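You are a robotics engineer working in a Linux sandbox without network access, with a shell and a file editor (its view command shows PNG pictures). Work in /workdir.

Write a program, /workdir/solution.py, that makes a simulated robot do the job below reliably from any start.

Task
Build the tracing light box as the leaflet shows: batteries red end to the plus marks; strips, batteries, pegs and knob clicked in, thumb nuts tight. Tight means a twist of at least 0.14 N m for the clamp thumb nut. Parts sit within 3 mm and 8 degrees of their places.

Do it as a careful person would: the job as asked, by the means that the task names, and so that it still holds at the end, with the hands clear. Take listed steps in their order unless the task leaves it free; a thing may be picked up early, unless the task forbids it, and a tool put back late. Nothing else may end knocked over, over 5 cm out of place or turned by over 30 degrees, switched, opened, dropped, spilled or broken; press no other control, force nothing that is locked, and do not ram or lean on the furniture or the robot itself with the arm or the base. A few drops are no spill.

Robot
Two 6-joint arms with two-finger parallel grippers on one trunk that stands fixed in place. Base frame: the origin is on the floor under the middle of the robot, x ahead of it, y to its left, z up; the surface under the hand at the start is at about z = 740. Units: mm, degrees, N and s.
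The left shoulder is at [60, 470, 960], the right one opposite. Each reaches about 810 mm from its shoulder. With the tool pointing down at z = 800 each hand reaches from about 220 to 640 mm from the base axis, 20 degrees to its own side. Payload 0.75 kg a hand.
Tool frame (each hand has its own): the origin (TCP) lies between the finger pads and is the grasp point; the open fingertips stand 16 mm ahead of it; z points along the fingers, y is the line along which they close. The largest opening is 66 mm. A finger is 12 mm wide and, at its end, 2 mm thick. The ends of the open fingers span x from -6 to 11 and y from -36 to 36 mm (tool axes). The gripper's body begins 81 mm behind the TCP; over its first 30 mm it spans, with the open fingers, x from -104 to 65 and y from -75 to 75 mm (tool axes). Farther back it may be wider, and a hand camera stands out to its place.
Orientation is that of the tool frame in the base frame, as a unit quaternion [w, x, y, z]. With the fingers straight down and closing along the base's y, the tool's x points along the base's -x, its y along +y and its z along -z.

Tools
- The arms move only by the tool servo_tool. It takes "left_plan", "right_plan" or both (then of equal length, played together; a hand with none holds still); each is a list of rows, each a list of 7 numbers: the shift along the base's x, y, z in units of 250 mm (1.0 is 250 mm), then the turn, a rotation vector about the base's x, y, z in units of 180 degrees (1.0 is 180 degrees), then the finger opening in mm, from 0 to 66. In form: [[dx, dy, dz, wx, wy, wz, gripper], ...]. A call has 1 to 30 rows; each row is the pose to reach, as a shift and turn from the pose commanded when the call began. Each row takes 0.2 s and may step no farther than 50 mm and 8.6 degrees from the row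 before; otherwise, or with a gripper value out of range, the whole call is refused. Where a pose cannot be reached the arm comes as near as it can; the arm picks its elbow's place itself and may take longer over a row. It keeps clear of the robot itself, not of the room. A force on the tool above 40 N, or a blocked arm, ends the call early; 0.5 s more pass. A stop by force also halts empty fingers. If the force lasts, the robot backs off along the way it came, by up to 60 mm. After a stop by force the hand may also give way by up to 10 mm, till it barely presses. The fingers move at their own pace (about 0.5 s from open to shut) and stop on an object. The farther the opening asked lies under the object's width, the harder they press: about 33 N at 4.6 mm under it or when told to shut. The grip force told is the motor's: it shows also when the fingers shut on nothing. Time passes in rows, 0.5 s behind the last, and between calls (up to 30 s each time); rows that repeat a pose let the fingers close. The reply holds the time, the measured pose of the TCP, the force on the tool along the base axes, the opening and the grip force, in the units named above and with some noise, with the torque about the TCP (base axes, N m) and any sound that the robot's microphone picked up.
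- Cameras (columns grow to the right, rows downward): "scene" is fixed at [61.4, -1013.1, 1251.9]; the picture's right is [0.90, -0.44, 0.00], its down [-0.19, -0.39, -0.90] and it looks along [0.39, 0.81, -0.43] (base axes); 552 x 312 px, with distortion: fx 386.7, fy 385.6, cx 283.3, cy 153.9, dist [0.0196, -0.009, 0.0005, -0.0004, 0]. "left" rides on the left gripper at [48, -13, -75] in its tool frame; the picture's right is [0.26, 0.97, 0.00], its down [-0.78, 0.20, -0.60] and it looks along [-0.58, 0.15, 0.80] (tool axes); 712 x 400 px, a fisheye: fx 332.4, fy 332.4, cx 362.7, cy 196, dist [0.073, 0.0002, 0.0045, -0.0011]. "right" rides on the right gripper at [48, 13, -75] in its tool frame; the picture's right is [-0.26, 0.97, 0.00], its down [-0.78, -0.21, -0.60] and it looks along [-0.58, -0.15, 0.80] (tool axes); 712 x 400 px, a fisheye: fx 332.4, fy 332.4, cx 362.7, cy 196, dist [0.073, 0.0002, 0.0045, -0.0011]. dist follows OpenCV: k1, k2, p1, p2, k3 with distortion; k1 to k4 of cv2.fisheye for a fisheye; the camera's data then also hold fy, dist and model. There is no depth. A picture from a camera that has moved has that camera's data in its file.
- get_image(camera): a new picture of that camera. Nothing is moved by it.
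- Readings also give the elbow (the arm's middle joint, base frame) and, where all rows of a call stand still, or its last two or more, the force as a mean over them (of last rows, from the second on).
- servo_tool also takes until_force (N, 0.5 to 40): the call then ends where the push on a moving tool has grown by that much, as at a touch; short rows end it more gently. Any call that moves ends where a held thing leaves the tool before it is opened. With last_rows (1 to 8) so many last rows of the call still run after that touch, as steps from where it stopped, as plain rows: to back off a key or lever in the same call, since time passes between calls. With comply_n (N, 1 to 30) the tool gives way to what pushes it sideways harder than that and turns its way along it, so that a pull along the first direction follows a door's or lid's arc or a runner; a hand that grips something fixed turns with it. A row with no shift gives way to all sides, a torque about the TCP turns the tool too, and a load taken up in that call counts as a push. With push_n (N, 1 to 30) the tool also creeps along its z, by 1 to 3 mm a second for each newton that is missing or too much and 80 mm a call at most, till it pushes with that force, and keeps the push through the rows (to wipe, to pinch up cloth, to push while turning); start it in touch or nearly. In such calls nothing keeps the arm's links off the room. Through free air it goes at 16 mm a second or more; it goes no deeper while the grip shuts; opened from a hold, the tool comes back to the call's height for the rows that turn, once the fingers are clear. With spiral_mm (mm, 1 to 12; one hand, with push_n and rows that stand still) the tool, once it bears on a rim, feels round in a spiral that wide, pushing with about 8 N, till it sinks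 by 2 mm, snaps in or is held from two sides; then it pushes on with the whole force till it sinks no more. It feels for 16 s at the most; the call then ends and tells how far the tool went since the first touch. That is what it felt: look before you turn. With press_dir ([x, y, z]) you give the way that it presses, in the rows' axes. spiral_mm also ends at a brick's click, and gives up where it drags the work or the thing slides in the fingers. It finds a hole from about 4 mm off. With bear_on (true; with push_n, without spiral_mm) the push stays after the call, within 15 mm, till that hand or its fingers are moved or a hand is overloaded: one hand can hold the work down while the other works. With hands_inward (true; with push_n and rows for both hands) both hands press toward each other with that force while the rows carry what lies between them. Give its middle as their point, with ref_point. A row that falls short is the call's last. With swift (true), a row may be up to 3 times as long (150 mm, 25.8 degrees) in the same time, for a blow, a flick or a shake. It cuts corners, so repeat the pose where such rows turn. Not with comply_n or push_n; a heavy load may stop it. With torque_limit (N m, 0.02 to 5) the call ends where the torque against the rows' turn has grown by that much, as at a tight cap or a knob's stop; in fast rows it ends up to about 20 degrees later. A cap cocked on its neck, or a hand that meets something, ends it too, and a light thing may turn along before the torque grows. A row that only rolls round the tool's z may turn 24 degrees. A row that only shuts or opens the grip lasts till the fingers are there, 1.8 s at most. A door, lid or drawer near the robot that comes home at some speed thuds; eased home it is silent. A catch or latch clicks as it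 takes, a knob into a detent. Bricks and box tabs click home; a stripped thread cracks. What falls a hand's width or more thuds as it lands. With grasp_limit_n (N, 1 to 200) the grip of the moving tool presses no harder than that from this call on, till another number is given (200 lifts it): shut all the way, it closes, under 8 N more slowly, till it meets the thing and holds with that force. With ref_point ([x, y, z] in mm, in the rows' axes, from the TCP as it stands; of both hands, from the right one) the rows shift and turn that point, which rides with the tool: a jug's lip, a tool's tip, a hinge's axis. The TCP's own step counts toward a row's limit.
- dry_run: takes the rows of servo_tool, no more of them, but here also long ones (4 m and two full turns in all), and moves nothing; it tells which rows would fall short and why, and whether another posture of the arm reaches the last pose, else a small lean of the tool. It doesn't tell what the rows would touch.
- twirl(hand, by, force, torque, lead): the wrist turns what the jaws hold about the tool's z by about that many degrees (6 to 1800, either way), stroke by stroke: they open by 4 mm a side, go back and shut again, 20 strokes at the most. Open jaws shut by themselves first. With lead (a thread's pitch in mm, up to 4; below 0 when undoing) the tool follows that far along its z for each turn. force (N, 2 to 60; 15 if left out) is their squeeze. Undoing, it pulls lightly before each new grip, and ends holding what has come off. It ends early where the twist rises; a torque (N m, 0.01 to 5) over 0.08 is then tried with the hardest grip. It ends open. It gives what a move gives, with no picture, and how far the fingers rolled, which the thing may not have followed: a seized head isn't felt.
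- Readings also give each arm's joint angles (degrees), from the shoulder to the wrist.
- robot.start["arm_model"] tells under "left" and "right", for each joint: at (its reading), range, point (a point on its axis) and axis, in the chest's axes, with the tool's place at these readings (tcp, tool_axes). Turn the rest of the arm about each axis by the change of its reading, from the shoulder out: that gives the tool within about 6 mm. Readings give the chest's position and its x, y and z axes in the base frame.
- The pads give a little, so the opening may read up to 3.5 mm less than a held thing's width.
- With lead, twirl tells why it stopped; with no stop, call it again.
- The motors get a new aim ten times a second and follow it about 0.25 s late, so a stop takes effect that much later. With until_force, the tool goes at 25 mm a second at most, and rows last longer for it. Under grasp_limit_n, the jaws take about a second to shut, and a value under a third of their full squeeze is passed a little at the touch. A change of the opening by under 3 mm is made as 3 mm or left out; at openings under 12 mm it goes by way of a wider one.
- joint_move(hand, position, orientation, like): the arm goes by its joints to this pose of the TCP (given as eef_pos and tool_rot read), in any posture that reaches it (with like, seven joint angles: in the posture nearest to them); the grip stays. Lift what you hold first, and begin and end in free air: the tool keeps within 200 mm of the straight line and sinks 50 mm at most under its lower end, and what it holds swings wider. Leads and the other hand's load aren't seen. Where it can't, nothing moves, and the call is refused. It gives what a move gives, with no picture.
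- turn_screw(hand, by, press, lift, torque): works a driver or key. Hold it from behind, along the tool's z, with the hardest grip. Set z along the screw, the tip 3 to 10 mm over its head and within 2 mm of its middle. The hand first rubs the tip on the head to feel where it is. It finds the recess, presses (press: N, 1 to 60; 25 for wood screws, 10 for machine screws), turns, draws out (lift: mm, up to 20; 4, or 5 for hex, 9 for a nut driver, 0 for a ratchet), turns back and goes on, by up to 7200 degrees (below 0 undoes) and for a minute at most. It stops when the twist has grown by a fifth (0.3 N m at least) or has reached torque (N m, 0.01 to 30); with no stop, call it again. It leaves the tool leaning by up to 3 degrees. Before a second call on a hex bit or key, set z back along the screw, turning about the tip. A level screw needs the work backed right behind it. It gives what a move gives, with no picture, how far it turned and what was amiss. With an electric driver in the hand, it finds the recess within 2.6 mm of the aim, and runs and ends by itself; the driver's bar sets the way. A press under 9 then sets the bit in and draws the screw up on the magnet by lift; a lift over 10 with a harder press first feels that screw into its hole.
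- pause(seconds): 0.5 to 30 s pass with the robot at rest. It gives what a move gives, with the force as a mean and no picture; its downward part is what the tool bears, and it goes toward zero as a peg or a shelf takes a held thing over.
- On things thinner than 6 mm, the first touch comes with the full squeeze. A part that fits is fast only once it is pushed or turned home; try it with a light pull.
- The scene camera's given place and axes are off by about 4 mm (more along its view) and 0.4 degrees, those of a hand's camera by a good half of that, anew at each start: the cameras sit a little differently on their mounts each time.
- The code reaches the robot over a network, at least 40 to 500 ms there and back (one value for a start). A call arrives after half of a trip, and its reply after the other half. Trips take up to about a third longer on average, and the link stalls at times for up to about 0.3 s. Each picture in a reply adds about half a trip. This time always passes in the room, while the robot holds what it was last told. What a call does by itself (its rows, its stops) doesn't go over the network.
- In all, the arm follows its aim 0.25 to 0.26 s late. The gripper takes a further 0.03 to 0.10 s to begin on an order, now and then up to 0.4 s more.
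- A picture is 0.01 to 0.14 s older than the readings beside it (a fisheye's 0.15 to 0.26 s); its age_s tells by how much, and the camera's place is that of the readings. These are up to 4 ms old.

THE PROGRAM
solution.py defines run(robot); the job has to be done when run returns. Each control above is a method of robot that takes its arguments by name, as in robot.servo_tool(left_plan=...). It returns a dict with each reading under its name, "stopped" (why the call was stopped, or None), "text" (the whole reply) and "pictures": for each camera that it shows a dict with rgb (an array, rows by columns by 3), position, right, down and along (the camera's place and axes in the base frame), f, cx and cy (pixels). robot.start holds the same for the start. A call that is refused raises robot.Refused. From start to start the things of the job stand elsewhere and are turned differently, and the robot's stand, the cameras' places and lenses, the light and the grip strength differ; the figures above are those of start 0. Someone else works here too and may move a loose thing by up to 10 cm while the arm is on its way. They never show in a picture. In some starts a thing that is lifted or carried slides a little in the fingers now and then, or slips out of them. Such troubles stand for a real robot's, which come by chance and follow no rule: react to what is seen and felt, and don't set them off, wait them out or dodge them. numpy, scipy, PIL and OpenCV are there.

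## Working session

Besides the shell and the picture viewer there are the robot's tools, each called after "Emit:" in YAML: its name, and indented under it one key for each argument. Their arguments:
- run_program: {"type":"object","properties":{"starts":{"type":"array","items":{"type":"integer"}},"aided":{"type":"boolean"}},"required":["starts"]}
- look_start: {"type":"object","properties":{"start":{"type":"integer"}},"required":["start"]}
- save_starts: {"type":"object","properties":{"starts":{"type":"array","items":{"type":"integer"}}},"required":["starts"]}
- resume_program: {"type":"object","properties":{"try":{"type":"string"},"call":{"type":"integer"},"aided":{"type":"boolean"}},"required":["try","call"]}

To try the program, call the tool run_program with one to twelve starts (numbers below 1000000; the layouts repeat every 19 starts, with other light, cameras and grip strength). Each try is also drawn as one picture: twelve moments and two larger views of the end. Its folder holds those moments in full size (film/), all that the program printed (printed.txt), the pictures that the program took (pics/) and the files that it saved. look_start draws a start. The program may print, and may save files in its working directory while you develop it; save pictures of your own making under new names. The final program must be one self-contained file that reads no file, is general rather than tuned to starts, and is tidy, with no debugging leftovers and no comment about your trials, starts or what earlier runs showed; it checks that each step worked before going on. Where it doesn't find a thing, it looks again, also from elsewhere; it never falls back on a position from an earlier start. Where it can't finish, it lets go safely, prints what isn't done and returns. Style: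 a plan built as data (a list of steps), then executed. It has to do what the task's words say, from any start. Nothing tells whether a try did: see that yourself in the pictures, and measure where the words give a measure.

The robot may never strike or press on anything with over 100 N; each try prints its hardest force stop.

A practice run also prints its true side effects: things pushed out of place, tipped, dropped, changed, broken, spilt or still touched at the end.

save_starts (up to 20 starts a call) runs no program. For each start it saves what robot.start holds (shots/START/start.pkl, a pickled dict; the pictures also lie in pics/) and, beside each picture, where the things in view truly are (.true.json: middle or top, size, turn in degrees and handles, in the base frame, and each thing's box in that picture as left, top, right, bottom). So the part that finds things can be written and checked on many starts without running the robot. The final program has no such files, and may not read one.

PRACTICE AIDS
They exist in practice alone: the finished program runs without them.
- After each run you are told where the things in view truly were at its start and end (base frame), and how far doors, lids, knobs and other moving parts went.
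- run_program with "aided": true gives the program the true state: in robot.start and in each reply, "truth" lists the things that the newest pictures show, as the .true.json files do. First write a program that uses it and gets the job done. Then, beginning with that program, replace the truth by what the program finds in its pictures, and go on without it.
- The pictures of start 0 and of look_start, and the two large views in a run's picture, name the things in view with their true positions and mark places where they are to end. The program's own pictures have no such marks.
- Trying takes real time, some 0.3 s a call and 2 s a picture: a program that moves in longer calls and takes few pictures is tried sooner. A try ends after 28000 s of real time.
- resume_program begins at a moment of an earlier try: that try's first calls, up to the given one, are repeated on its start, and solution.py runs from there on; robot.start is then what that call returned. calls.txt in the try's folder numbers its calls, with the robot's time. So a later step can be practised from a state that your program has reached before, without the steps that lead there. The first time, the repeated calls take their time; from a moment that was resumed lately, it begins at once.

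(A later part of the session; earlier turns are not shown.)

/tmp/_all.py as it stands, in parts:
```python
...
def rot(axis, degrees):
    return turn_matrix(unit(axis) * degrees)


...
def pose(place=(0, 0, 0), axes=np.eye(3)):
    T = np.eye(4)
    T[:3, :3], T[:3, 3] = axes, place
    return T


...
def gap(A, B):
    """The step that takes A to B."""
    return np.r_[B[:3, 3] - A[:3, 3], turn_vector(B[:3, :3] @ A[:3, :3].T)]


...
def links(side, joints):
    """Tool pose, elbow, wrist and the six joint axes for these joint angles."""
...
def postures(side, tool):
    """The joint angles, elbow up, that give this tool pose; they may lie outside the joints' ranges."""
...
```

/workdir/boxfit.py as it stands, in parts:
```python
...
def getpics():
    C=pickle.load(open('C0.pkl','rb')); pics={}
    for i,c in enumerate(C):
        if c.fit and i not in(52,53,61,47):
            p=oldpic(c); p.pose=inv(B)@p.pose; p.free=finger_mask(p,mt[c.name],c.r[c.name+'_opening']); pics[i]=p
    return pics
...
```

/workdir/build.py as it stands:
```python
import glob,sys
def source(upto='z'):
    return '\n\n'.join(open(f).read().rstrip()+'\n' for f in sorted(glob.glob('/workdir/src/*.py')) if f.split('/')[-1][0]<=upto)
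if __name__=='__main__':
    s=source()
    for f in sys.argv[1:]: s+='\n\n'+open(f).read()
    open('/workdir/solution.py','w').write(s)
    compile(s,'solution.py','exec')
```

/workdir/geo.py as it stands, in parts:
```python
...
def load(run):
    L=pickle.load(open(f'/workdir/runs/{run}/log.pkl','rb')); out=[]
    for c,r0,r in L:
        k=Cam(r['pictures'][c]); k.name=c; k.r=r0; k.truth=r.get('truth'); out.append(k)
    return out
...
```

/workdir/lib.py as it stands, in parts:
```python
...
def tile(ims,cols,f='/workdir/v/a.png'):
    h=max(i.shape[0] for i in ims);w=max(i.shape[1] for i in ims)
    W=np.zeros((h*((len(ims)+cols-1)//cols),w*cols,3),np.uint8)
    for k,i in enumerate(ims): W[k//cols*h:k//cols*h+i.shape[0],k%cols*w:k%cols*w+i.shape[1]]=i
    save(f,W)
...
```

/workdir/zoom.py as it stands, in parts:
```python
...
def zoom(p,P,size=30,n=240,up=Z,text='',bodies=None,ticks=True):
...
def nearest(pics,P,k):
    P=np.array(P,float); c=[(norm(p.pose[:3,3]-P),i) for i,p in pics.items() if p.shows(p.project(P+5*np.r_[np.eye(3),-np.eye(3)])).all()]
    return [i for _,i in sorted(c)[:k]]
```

```bash
cd /workdir; cat > dev/an1.py <<'EOF'
from lib import *
def read(r,h): return pose(r[h+'_eef_pos'],Rotation.from_quat(np.roll(r[h+'_tool_rot'],-1)).as_matrix())
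log=pickle.load(open('runs/007_start0/log.pkl','rb'))
for n,(h,tag,q,r) in enumerate(log[:76]):
    j=np.delete(r[h+'_joint angles'],2); T=read(r,h); j2=postures(h,T)[0]
    if tag=='jm': q0=q; print(h,q0)
    g=gap(links(h,q)[0],T); R=rot(Z,-q[0])
    print(tag[:4],'%5.2f'%(q-q0)[0],(R@g[:3]).round(1),(R@g[3:]).round(1),(j2-q).round(2), (j2-j).round(1))
EOF
./py dev/an1.py
```

```text
right [29.43 24.17 91.4   0.   64.42  9.43]
jm  0.00 [-7.5  3.  -7.7] [-0.1  1.7  0.2] [ 0.43  0.41  0.97 -0.12  0.36  0.32] [ 0.1 -0.  -0.  -0.  -0.   0. ]
step  0.25 [-6.9  0.  -7.6] [-0.3  1.2  0.3] [ 0.14  0.21  1.3  -0.33 -0.26  0.01] [ 0.  -0.1  0.2  0.  -0.2  0.1]
step  0.50 [-5.8 -2.1 -8.6] [-0.3  1.3 -0.2] [-0.14  0.5   1.   -0.33 -0.23  0.2 ] [-0.  -0.   0.   0.1 -0.1  0. ]
step  0.75 [-5.9 -3.  -8.3] [-0.3  1.3 -0.2] [-0.25  0.47  1.   -0.32 -0.17  0.11] [ 0.  -0.  -0.   0.   0.   0.1]
step  1.00 [-5.7 -3.4 -8.5] [ 0.   1.5 -0.2] [-0.45  0.64  0.77  0.    0.06 -0.22] [-0.   0.   0.1  0.1 -0.1 -0.1]
step  1.25 [-5.2 -3.1 -7.7] [-0.2  1.2  0. ] [-0.3   0.49  0.83 -0.23 -0.1  -0.22] [-0.   0.  -0.1  0.   0.1 -0. ]
step  1.50 [-6.4 -3.2 -8.7] [-0.1  1.5 -0.1] [-0.36  0.53  0.99 -0.13 -0.06 -0.2 ] [-0.   0.  -0.  -0.   0.1  0.1]
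step  1.75 [-5.9 -3.3 -8.7] [-0.2  1.4 -0. ] [-0.31  0.59  0.9  -0.27 -0.07 -0.19] [-0.   0.  -0.  -0.   0.   0.1]
step  2.00 [-6.1 -2.5 -8.3] [-0.4  1.2  0.1] [-0.12  0.37  1.17 -0.49 -0.38 -0.01] [ 0.   0.  -0.   0.  -0.1  0.1]
step  1.75 [-5.8  0.3 -8.9] [-0.2  1.4 -0. ] [ 0.14  0.63  0.87 -0.24 -0.1   0.24] [ 0.   0.1  0.   0.  -0.   0. ]
step  1.50 [-5.4  2.8 -9.7] [-0.1  1.6  0.1] [ 0.38  0.86  0.67 -0.05  0.03  0.28] [ 0.  -0.1  0.1 -0.  -0.   0.1]
step  1.25 [ -4.3   2.7 -10.4] [ 0.2  1.6 -0.1] [0.26 1.09 0.42 0.21 0.05 0.26] [ 0.  -0.1  0.1  0.1 -0.1  0. ]
step  1.00 [ -3.8   1.9 -12.7] [0.  1.5 0. ] [ 0.23  1.32  0.52  0.04 -0.38  0.18] [-0.  -0.   0.1 -0.1 -0.2  0. ]
step  0.75 [ -3.9   2.8 -13.6] [ 0.2  1.9 -0.2] [0.27 1.62 0.21 0.2  0.04 0.38] [ 0.1  0.  -0.  -0.   0.   0.2]
step  0.50 [ -3.6   2.9 -14.1] [ 0.   1.9 -0.2] [0.34 1.72 0.15 0.07 0.01 0.5 ] [ 0.1 -0.   0.1 -0.  -0.1  0. ]
step  0.25 [ -3.3   2.8 -13.6] [-0.   2.   0.3] [ 0.37  1.8  -0.07 -0.02  0.27  0.1 ] [-0.1  0.  -0.   0.   0.  -0. ]
step  0.00 [ -3.2   2.4 -14.4] [0.2 2.2 0.2] [ 0.22  2.02 -0.27  0.21  0.5  -0.04] [-0.  -0.  -0.1  0.   0.  -0. ]
step -0.25 [ -3.8   3.  -14.2] [0.3 1.8 0.1] [ 0.26  1.64  0.3   0.32 -0.13  0.06] [-0.1 -0.   0.2 -0.  -0.2  0.1]
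step -0.50 [ -3.3   3.3 -14.2] [0.2 1.9 0.1] [0.33 1.78 0.07 0.24 0.07 0.17] [ 0.1 -0.   0.1  0.  -0.1  0.1]
step -0.75 [ -2.7   4.2 -13.9] [0.  2.1 0.2] [ 0.53  1.94 -0.25  0.04  0.37  0.34] [ 0.  -0.   0.  -0.1 -0.1  0.1]
step -1.00 [ -3.1   3.4 -13.9] [0.1 2.1 0.1] [ 0.41  1.91 -0.21  0.07  0.42  0.31] [ 0.  -0.  -0.   0.1 -0.1  0. ]
step -1.25 [ -3.2   3.7 -13.9] [ 0.2  1.8 -0.1] [ 0.38  1.68  0.17  0.23 -0.06  0.34] [ 0.1  0.  -0.1 -0.   0.   0.1]
step -1.50 [ -2.8   3.7 -13.6] [ 0.1  1.8 -0.1] [0.43 1.71 0.06 0.11 0.02 0.44] [ 0.1 -0.   0.1 -0.1 -0.1  0.2]
step -1.75 [ -3.3   3.7 -14.3] [ 0.1  1.8 -0.1] [ 0.42  1.72  0.19  0.16 -0.06  0.42] [-0.   0.  -0.1  0.   0.  -0. ]
step -2.00 [ -3.5   2.9 -13.7] [ 0.1  1.8 -0.1] [ 0.31  1.61  0.24  0.16 -0.05  0.29] [ 0.  -0.   0.   0.1 -0.1 -0.1]
step -1.75 [ -3.8   0.1 -13. ] [-0.1  1.5  0.1] [ 0.05  1.35  0.54 -0.09 -0.33  0.04] [ 0.  -0.   0.1  0.1 -0.1 -0.1]
step -1.50 [ -5.   -1.3 -12.2] [ 0.   1.6 -0.1] [-0.18  1.1   0.78  0.03 -0.32 -0.12] [ 0.  -0.   0.1 -0.1 -0.1  0. ]
step -1.25 [ -5.8  -2.  -10.4] [-0.   1.8 -0.2] [-0.24  0.93  0.68 -0.05  0.14 -0.04] [ 0.   0.  -0.1 -0.   0.   0.1]
step -1.00 [-5.6 -2.8 -9.1] [-0.2  1.4 -0.1] [-0.27  0.62  0.91 -0.22 -0.18 -0.11] [-0.  -0.   0.  -0.  -0.2  0. ]
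step -0.75 [-5.7 -2.3 -8.1] [-0.3  1.3 -0.1] [-0.15  0.5   0.91 -0.38 -0.07  0.08] [ 0.   0.   0.1  0.1 -0.   0.1]
step -0.50 [-5.9 -3.3 -8.3] [-0.1  1.5 -0.1] [-0.4   0.59  0.78 -0.06  0.14 -0.3 ] [ 0.  -0.   0.1  0.  -0.  -0.1]
step -0.25 [-6.1 -3.2 -8.2] [-0.2  1.4 -0.1] [-0.31  0.47  0.97 -0.26 -0.06 -0.12] [-0.  -0.   0.  -0.  -0.1 -0. ]
step  0.00 [-5.6 -3.5 -7.4] [-0.4  1.2  0. ] [-0.26  0.4   0.92 -0.47 -0.08 -0.09] [-0.   0.1 -0.1  0.   0.  -0.1]
paus  0.00 [-5.2 -2.9 -7.5] [-0.5  1.1  0. ] [-0.17  0.42  0.91 -0.51 -0.2   0.02] [-0.  -0.   0.  -0.  -0.1  0. ]
paus  0.00 [-5.7 -1.  -8.2] [-0.   1.6 -0.2] [-0.11  0.67  0.66 -0.05  0.27  0.1 ] [ 0.  -0.1  0.1 -0.1 -0.1  0.1]
paus  0.00 [-5.1 -0.9 -7.9] [ 0.1  1.6 -0.2] [-0.15  0.72  0.49  0.07  0.34  0.01] [-0.  -0.  -0.   0.1 -0.   0. ]
dith  0.00 [ -3.3   1.6 -10.6] [0.1 1.6 0.3] [ 0.18  1.26  0.17  0.07  0.13 -0.13] [ 0.  0. -0. -0.  0. -0.]
dith  0.00 [ -3.9   0.4 -11.6] [0.1 1.6 0. ] [ 0.02  1.24  0.41  0.07 -0.1  -0.05] [ 0.  -0.1  0.  -0.  -0.1 -0. ]
right [ 42.18  51.99  48.91 -11.06  56.24  26.48]
jm  0.00 [ -6.9  -0.8 -14.1] [ 0.4  2.  -0.1] [-0.18  0.56  1.12  0.49  0.29 -0.25] [-0.  -0.1  0.   0.  -0.1  0. ]
step  0.25 [ -5.8  -4.3 -12.3] [-0.   1.6 -0.2] [-0.4   0.44  1.15  0.05 -0.04 -0.27] [-0.1  0.1 -0.1  0.1  0.1  0.1]
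step  0.50 [ -6.2  -4.7 -14.3] [-0.   1.7 -0.2] [-0.45  0.56  1.27  0.1  -0.17 -0.3 ] [ 0.   0.1 -0.   0.  -0.  -0. ]
step  0.75 [ -5.4  -2.8 -13.3] [-0.1  1.4 -0. ] [-0.23  0.44  1.42 -0.14 -0.5  -0.07] [ 0.  -0.1  0.1  0.1 -0.1 -0. ]
step  1.00 [ -5.2  -4.8 -13.7] [-0.1  1.5 -0.2] [-0.43  0.64  1.07 -0.   -0.27 -0.24] [ 0.  -0.1 -0.   0.  -0.   0. ]
step  1.25 [ -5.1  -4.4 -13.9] [-0.   1.6 -0.2] [-0.41  0.8   0.77  0.07 -0.01 -0.26] [ 0.  -0.1  0.1 -0.  -0.1  0.1]
step  1.50 [ -4.2  -3.6 -12. ] [-0.2  1.1 -0.3] [-0.27  0.58  0.96 -0.25 -0.38  0.15] [ 0.  -0.  -0.  -0.1  0.1  0.1]
step  1.75 [ -5.7  -4.1 -12.9] [-0.3  1.6 -0.4] [-0.27  0.62  0.95 -0.34  0.08  0.16] [ 0.1  0.1 -0.1 -0.1  0.1  0.2]
step  2.00 [ -6.9  -3.8 -14. ] [-0.2  1.7 -0.3] [-0.27  0.43  1.52 -0.29 -0.2   0.08] [ 0.  -0.2  0.3 -0.2 -0.3  0.2]
step  1.75 [ -4.4   0.  -13.6] [ 0.1  1.4 -0.2] [-0.    0.79  0.78 -0.   -0.16  0.2 ] [ 0.  -0.1  0.  -0.1 -0.1  0.1]
step  1.50 [ -4.7   3.2 -15.6] [0.3 1.6 0.2] [ 0.2   1.01  0.67  0.34 -0.07 -0.1 ] [-0.  -0.1  0.2  0.1 -0.1 -0. ]
step  1.25 [ -4.8   4.1 -17.4] [0.4 1.9 0.2] [ 0.26  1.3   0.38  0.4   0.2  -0.07] [-0.  -0.1  0.  -0.  -0.1 -0. ]
step  1.00 [ -5.2   4.2 -18.8] [0.  2.2 0.3] [0.38 1.59 0.03 0.06 0.61 0.01] [-0.  -0.  -0.1 -0.   0.  -0. ]
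step  0.75 [ -4.5   2.9 -20.1] [0.2 2.1 0.2] [ 0.22  1.81 -0.13  0.22  0.46 -0.08] [ 0.  -0.1  0.  -0.1 -0.   0. ]
step  0.50 [ -4.5   4.3 -23. ] [0.1 2.2 0.3] [ 0.38  2.03 -0.01  0.05  0.19  0.07] [-0.   0.   0.1 -0.  -0.1  0. ]
step  0.25 [ -5.4   3.3 -25.7] [0.3 2.6 0. ] [ 0.24  2.32 -0.16  0.28  0.47  0.06] [-0.   0.1 -0.1 -0.   0.1  0.1]
step  0.00 [ -5.2   4.3 -27.9] [0.4 2.5 0.1] [0.3  2.43 0.05 0.35 0.09 0.16] [-0.  -0.1  0.1  0.1 -0.1  0. ]
step -0.25 [ -5.7   4.1 -28.8] [0.4 2.7 0.1] [0.29 2.46 0.13 0.34 0.11 0.15] [ 0.  -0.   0.1  0.  -0.1  0.1]
step -0.50 [ -5.7   4.1 -27.9] [ 0.4  2.6 -0. ] [0.29 2.34 0.19 0.34 0.14 0.26] [-0.   0.   0.  -0.1 -0.   0.1]
step -0.75 [ -5.8   2.5 -27.8] [ 0.3  2.7 -0.1] [0.15 2.32 0.2  0.32 0.18 0.13] [-0.  -0.   0.1  0.  -0.   0.1]
step -1.00 [ -5.6   3.9 -28.6] [ 0.4  2.8 -0.2] [ 0.3   2.54 -0.11  0.23  0.43  0.4 ] [-0.   0.  -0.1 -0.  -0.   0.2]
step -1.25 [ -5.8   4.  -28.2] [ 0.5  2.7 -0.2] [0.27 2.35 0.19 0.37 0.24 0.35] [-0.  -0.   0.1  0.1 -0.1  0.1]
step -1.50 [ -5.9   3.8 -27.8] [ 0.3  2.8 -0.1] [0.31 2.35 0.11 0.2  0.41 0.31] [-0.   0.  -0.1 -0.1  0.1  0.1]
step -1.75 [ -6.6   4.4 -29.4] [ 0.3  3.2 -0.1] [ 0.37  2.53 -0.02  0.21  0.74  0.34] [-0.  -0.   0.  -0.1  0.   0.2]
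step -2.00 [ -5.1   5.3 -27.5] [0.1 2.4 0.1] [ 0.48  2.19  0.47 -0.05 -0.14  0.42] [ 0.1 -0.   0.1 -0.1 -0.1  0.1]
step -1.75 [ -6.8   1.5 -25.9] [-0.2  2.8  0.2] [ 0.18  1.88  0.7  -0.16  0.18  0.  ] [ 0.   0.  -0.   0.   0.1 -0.1]
step -1.50 [ -7.3  -0.3 -24.4] [ 0.   2.7 -0. ] [-0.04  1.59  0.97  0.08  0.08 -0.07] [ 0.  -0.   0.1 -0.1 -0.1  0.1]
step -1.25 [ -7.   -2.8 -22.5] [ 0.   2.4 -0.1] [-0.27  1.39  1.06  0.1  -0.05 -0.19] [ 0.1  0.   0.  -0.1 -0.1  0. ]
step -1.00 [ -6.1  -3.8 -19.4] [-0.1  2.   0.1] [-0.36  1.04  1.27  0.04 -0.43 -0.38] [ 0.  -0.1  0.2 -0.1 -0.2  0.1]
step -0.75 [ -6.1  -3.7 -17.4] [-0.   1.8 -0. ] [-0.35  0.83  1.31  0.04 -0.38 -0.27] [-0.  -0.   0.1  0.  -0.1  0.1]
step -0.50 [ -6.   -3.7 -14.2] [-0.3  1.7 -0.1] [-0.27  0.58  1.24 -0.26 -0.15 -0.13] [ 0.  -0.   0.1 -0.  -0.2  0. ]
step -0.25 [ -6.5  -4.8 -13.4] [-0.2  1.9 -0.2] [-0.4   0.59  1.   -0.06  0.31 -0.27] [ 0.  -0.1  0.1 -0.1 -0.1  0.1]
step  0.00 [ -6.2  -2.6 -12.7] [-0.3  1.6 -0.1] [-0.16  0.36  1.4  -0.32 -0.16  0.01] [ 0.  -0.2  0.2  0.  -0.2  0.1]
paus  0.00 [ -5.9  -2.3 -12.9] [-0.3  1.6 -0.1] [-0.13  0.45  1.27 -0.33 -0.11  0.04] [-0.1 -0.1  0.2  0.  -0.2  0.1]
paus  0.00 [ -5.6  -2.1 -14.2] [-0.3  1.9  0. ] [-0.12  0.84  0.69 -0.23  0.31 -0.16] [-0.   0.   0.   0.1 -0.  -0.1]
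paus  0.00 [ -5.1  -1.8 -14.1] [-0.4  1.8  0. ] [-0.07  0.88  0.64 -0.33  0.25 -0.07] [ 0.  -0.   0.   0.  -0.1  0. ]
dith  0.00 [ -5.9   0.5 -20.4] [0.1 2.3 0.3] [-0.01  1.5   0.48  0.24  0.29 -0.41] [-0.  -0.1  0.1  0.1 -0.2 -0. ]
dith  0.00 [ -6.2   1.5 -17.5] [ 0.2  2.1 -0.2] [0.12 1.11 0.7  0.13 0.35 0.2 ] [-0.  -0.1  0.3 -0.1 -0.2  0.2]
```

```bash
cd /workdir; ls -lt v | head -30; cat > dev/z1.py <<'EOF'
from boxfit import *
from zoom import *
pics=getpics(); ps=pickle.load(open('poses.pkl','rb'))
for i in pics: pics[i].pose=ps[i]
ims=[]
for P,s in (((-120,225,16),60),((-120,285,16),60),((-180,285,16),60),((31,303,13),220)):
    for i in nearest(pics,P,4): ims.append(zoom(pics[i],P,s,300,text=str(i)))
tile(ims,4)
EOF
./py dev/z1.py
```

```text
total 10144
-rw-r--r-- 1 agent agent 1979373 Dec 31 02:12 a.png
-rw-r--r-- 1 agent agent 3596712 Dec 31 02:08 b.png
-rw-r--r-- 1 agent agent 1609480 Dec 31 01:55 sc2.png
-rw-r--r-- 1 agent agent 1579576 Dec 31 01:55 sc1.png
-rw-r--r-- 1 agent agent 1613365 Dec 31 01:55 sc0.png
```

View /workdir/v/a.png

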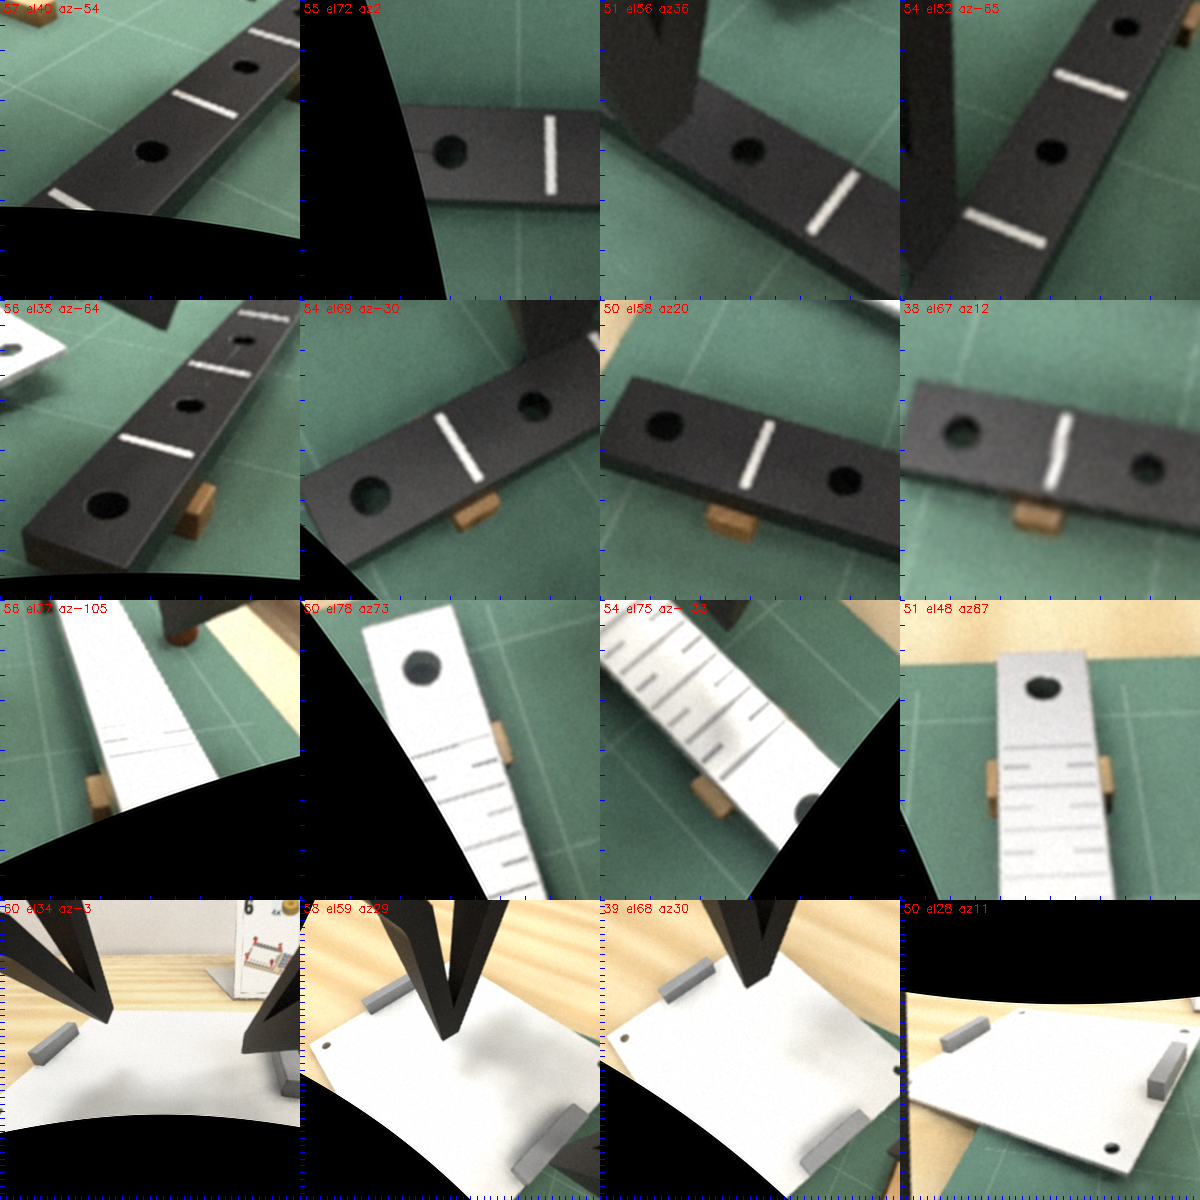

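```bash
cd /workdir; cat fing.py; cat > dev/z2.py <<'EOF'
from boxfit import *
from zoom import *
pics=getpics(); ps=pickle.load(open('poses.pkl','rb'))
for i in pics: pics[i].pose=ps[i]
tile([pics[i].rgb for i in (58,60,39,50,33,45)],2)
r=pickle.load(open('shots/3/start.pkl','rb')); print(r.keys(), r['pictures']['left'].keys()); print({k:v for k,v in r['pictures']['left'].items() if k!='rgb'})
for s in range(0,19,3):
    r=pickle.load(open(f'shots/{s}/start.pkl','rb')); print(s,r['left_eef_pos'],r['right_eef_pos'],r['left_tool_rot'])
EOF
./py dev/z2.py
```

```text
from lib import *
from scipy.optimize import least_squares
def q2R(q): return Rotation.from_quat([q[1],q[2],q[3],q[0]]).as_matrix()
def mount(h):
    s=1 if h=='right' else -1
    R=np.array([[-0.256*s,-0.7756,-0.577],[0.9667,-0.2052*s,-0.153*s],[0,-0.597,0.8022]]); u,_,v=np.linalg.svd(R)
    return pose((48,12.7*s,-75.4),u@v)
P=[]
L=pickle.load(open('runs/006_start0/log.pkl','rb'))
for c,r0,r in L[:5]:
    p=Picture(r['pictures'][c]); p.g=r0[c+'_opening']; p.h=c; p.id=0; P.append(p); print(p.g)
n=1;M=[]
for s in range(19):
    st=pickle.load(open(f'shots/{s}/start.pkl','rb'))
    for h in('right','left'):
        p=Picture(st['pictures'][h]); p.g=st[h+'_opening']; p.h=h; p.id=n; n+=1; P.append(p)
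        m=inv(pose(st[h+'_eef_pos'],q2R(st[h+'_tool_rot'])))@p.told; M.append(gap(mount(h),m)*([1,1,1,1,1,1] if h=='right' else [1,-1,1,-1,1,-1]))
print('mount',np.mean(M,0),np.std(M,0), {(tuple(p.focal),tuple(p.centre)) for p in P[5:12]})
def tri(obs):
    A=np.zeros((3,3));b=np.zeros(3)
    for i,s,uv in obs:
        p=P[i];p.pose=mount(p.h);d=p.rays(np.array(uv,float))*[1,s,1];o=p.pose[:3,3]*[1,s,1]-[0,p.g/2,0]+np.array([0,2.3*s,0]);Q=np.eye(3)-np.outer(d,d);A+=Q;b+=Q@o
    return np.linalg.solve(A,b)
print('tip+x',tri([(0,-1,(248,150)),(0,1,(461,96)),(2,-1,(291,137)),(2,1,(409,107))]))
print('tip-x',tri([(0,-1,(259,174)),(0,1,(462,125)),(2,-1,(303,165)),(2,1,(414,136))]))
print('apex',tri([(0,-1,(234,200)),(0,1,(486,143))]))
print('valley',tri([(0,-1,(110,254)),(0,1,(578,152)),(2,1,(476,175)),(2,-1,(170,239))]))
print('win',tri([(0,-1,(137,303)),(0,1,(594,223)),(2,1,(493,250)),(2,-1,(198,298))]))
print('knuckle in',tri([(2,1,(510,162)),(3,1,(436,179)),(4,1,(385,190))]), 'out',tri([(2,1,(655,125)),(3,1,(596,135)),(4,1,(555,143))]))
print('kn base in',tri([(2,1,(561,303)),(3,1,(478,323)),(4,1,(425,334))]), 'out',tri([(3,1,(665,274)),(4,1,(623,287))]))
print('base apex',tri([(0,1,(592,377)),(1,1,(551,388))]))
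# edges: two end points each
ends=np.array([[[-1.1,0.05,16],[-21,5.4,-40]],[[-1,0,16],[8,0,16]],[[8.6,1.9,16],[18,21,-30]]],float); W=np.full((3,2,3),.1); W[0,:,2]=W[2,:,2]=W[1,:,0]=100
from scipy.sparse import lil_matrix
def pts(ends,bow,p):
    out=[]
    for s in(-1,1):
        for e,(a,b) in enumerate(ends):
            if s*(1 if p.h=='right' else -1)>0 and p.g<30 and e<2: continue
            u=np.linspace(.04,.85,22) if e!=1 else np.linspace(.2,.8,8)
            q=a+(b-a)*u[:,None]; q[:,1]+=bow[e]*4*u*(1-u)+p.g/2; q[:,1]*=s
            out.append(np.c_[q,np.tile((b-a)*[1,s,1],(len(u),1)),np.full(len(u),e),np.full(len(u),s)])
    return np.vstack(out)
def campose(p,m): return moved(mount(p.h),m[p.id])
m=np.zeros((n,6)); bow=np.zeros(3)
for it,reach in enumerate((16,10,6,4,3,2)):
    obs=[]
    for p in P:
        p.pose=campose(p,m); q=pts(ends,bow,p); px=p.project(q[:,:3]); nn=unit(p.project(q[:,:3]+.01*q[:,3:6])-px)[:,::-1]*[1,-1]
        ins=p.project(np.c_[np.full(len(q),3),q[:,7]*(p.g/2+3),np.full(len(q),3)]); nn*=np.sign(((px-ins)*nn).sum(1))[:,None]
        st=np.arange(-reach-2,reach+2.1,.25); I=np.log(p.colours(px[:,None]+st[:,None]*nn[:,None]).mean(2).clip(1)+60); g=I[:,8:]-I[:,:-8]; g*=I[:,:-8]<np.log(190)
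        I=np.exp(I); k=g.argmax(1); 
        g2=I[:,8:]-I[:,:-8]; w=np.exp(-.5*((np.arange(g.shape[1])-k[:,None])/5)**2)*np.maximum(g2,0)**2; off=(w*st[4:-4]).sum(1)/(w.sum(1)+1e-9)
        ok=(g.max(1)>.2)&p.shows(px,6); obs.append((px+off[:,None]*nn,nn,ok))
    def res(x):
        E=x[:18].reshape(3,2,3);b=x[18:21];mm=x[21:].reshape(n,6);o=[]
        for p,(t,nn,ok) in zip(P,obs):
            p.pose=campose(p,mm); o.append((((p.project(pts(E,b,p)[:,:3])-t)*nn).sum(1))[ok]/.4)
        return np.r_[np.concatenate(o),(mm/[1.5,1.5,1.5,.2,.2,.2]).ravel(),((E-ends)*W).ravel(),b*.3]
    x=np.r_[ends.ravel(),bow,m.ravel()]
    for _ in range(3):
        r=res(x); J=np.zeros((len(r),len(x)))
        for j in range(21): d=x.copy();d[j]+=1e-4;J[:,j]=(res(d)-r)/1e-4
        own=np.r_[np.concatenate([np.full(o[2].sum(),p.id) for p,o in zip(P,obs)]),np.repeat(np.arange(n),6),np.full(21,-1)]
        for j in range(6):
            d=x.copy();d[21+j::6]+=1e-4;c=(res(d)-r)/1e-4; i=np.flatnonzero(own>=0); J[i,21+6*own[i]+j]=c[i]
        w=1/(1+(r/(reach/2))**2); w[-(6*n+21):]=1
        x=x-np.linalg.solve(J.T@(J*w[:,None]),J.T@(w*r))
    ends=x[:18].reshape(3,2,3);bow=x[18:21];m=x[21:].reshape(n,6); print(np.median(np.abs(r))*.4,np.mean(np.abs(r)>3))
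print(ends.reshape(3,6),bow,m.std(0),m[:3])
ims=[]
for p in (P[0],P[3],P[6],P[11]):
    p.pose=campose(p,m); im=p.rgb.copy()
    for u,v in p.project(pts(ends,bow,p)[:,:3]): cv2.circle(im,(int(round(u)),int(round(v))),1,(255,0,255),-1)
    ims.append(im)
tile(ims,2)
dict_keys(['stopped', 'text', 'time', 'left_eef_pos', 'left_tool_rot', 'left_contact_force', 'left_ft_torque', 'left_opening', 'left_gripper_force', 'left_joint angles', 'left_elbow', 'right_eef_pos', 'right_tool_rot', 'right_contact_force', 'right_ft_torque', 'right_opening', 'right_gripper_force', 'right_joint angles', 'right_elbow', 'chest position', 'chest axes', 'pictures', 'arm_model']) dict_keys(['position', 'right', 'down', 'along', 'f', 'cx', 'cy', 'fy', 'dist', 'model', 'age_s', 'rgb'])
{'position': array([ 282.6,  116.4, 1065. ]), 'right': array([-0.25,  0.97,  0.02]), 'down': array([0.78, 0.19, 0.59]), 'along': array([ 0.57,  0.16, -0.81]), 'f': 332.4, 'cx': 362.7, 'cy': 196.0, 'fy': 332.4, 'dist': array([ 0.07,  0.  ,  0.  , -0.  ]), 'model': 'fisheye', 'age_s': 0.211}
0 [350.6, 34.9, 960.1] [339.8, -308.3, 1065.8] [-0.007, 0.002, 1.0, 0.01]
3 [328.5, 131.1, 989.7] [323.1, -142.0, 1030.3] [-0.006, 0.002, 1.0, 0.008]
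6 [316.0, 160.4, 1074.3] [347.6, -53.5, 960.6] [-0.006, 0.001, 1.0, 0.008]
9 [417.3, 346.1, 1055.5] [343.8, -76.0, 990.0] [-0.01, 0.002, 1.0, 0.005]
12 [315.8, 159.9, 1054.3] [344.7, -71.9, 1015.9] [-0.007, 0.001, 1.0, 0.009]
15 [413.3, 253.4, 998.0] [280.5, -67.7, 1050.6] [-0.01, 0.002, 1.0, 0.005]
18 [343.9, 79.9, 1006.5] [351.1, -226.4, 1049.4] [-0.008, 0.001, 1.0, 0.01]
```

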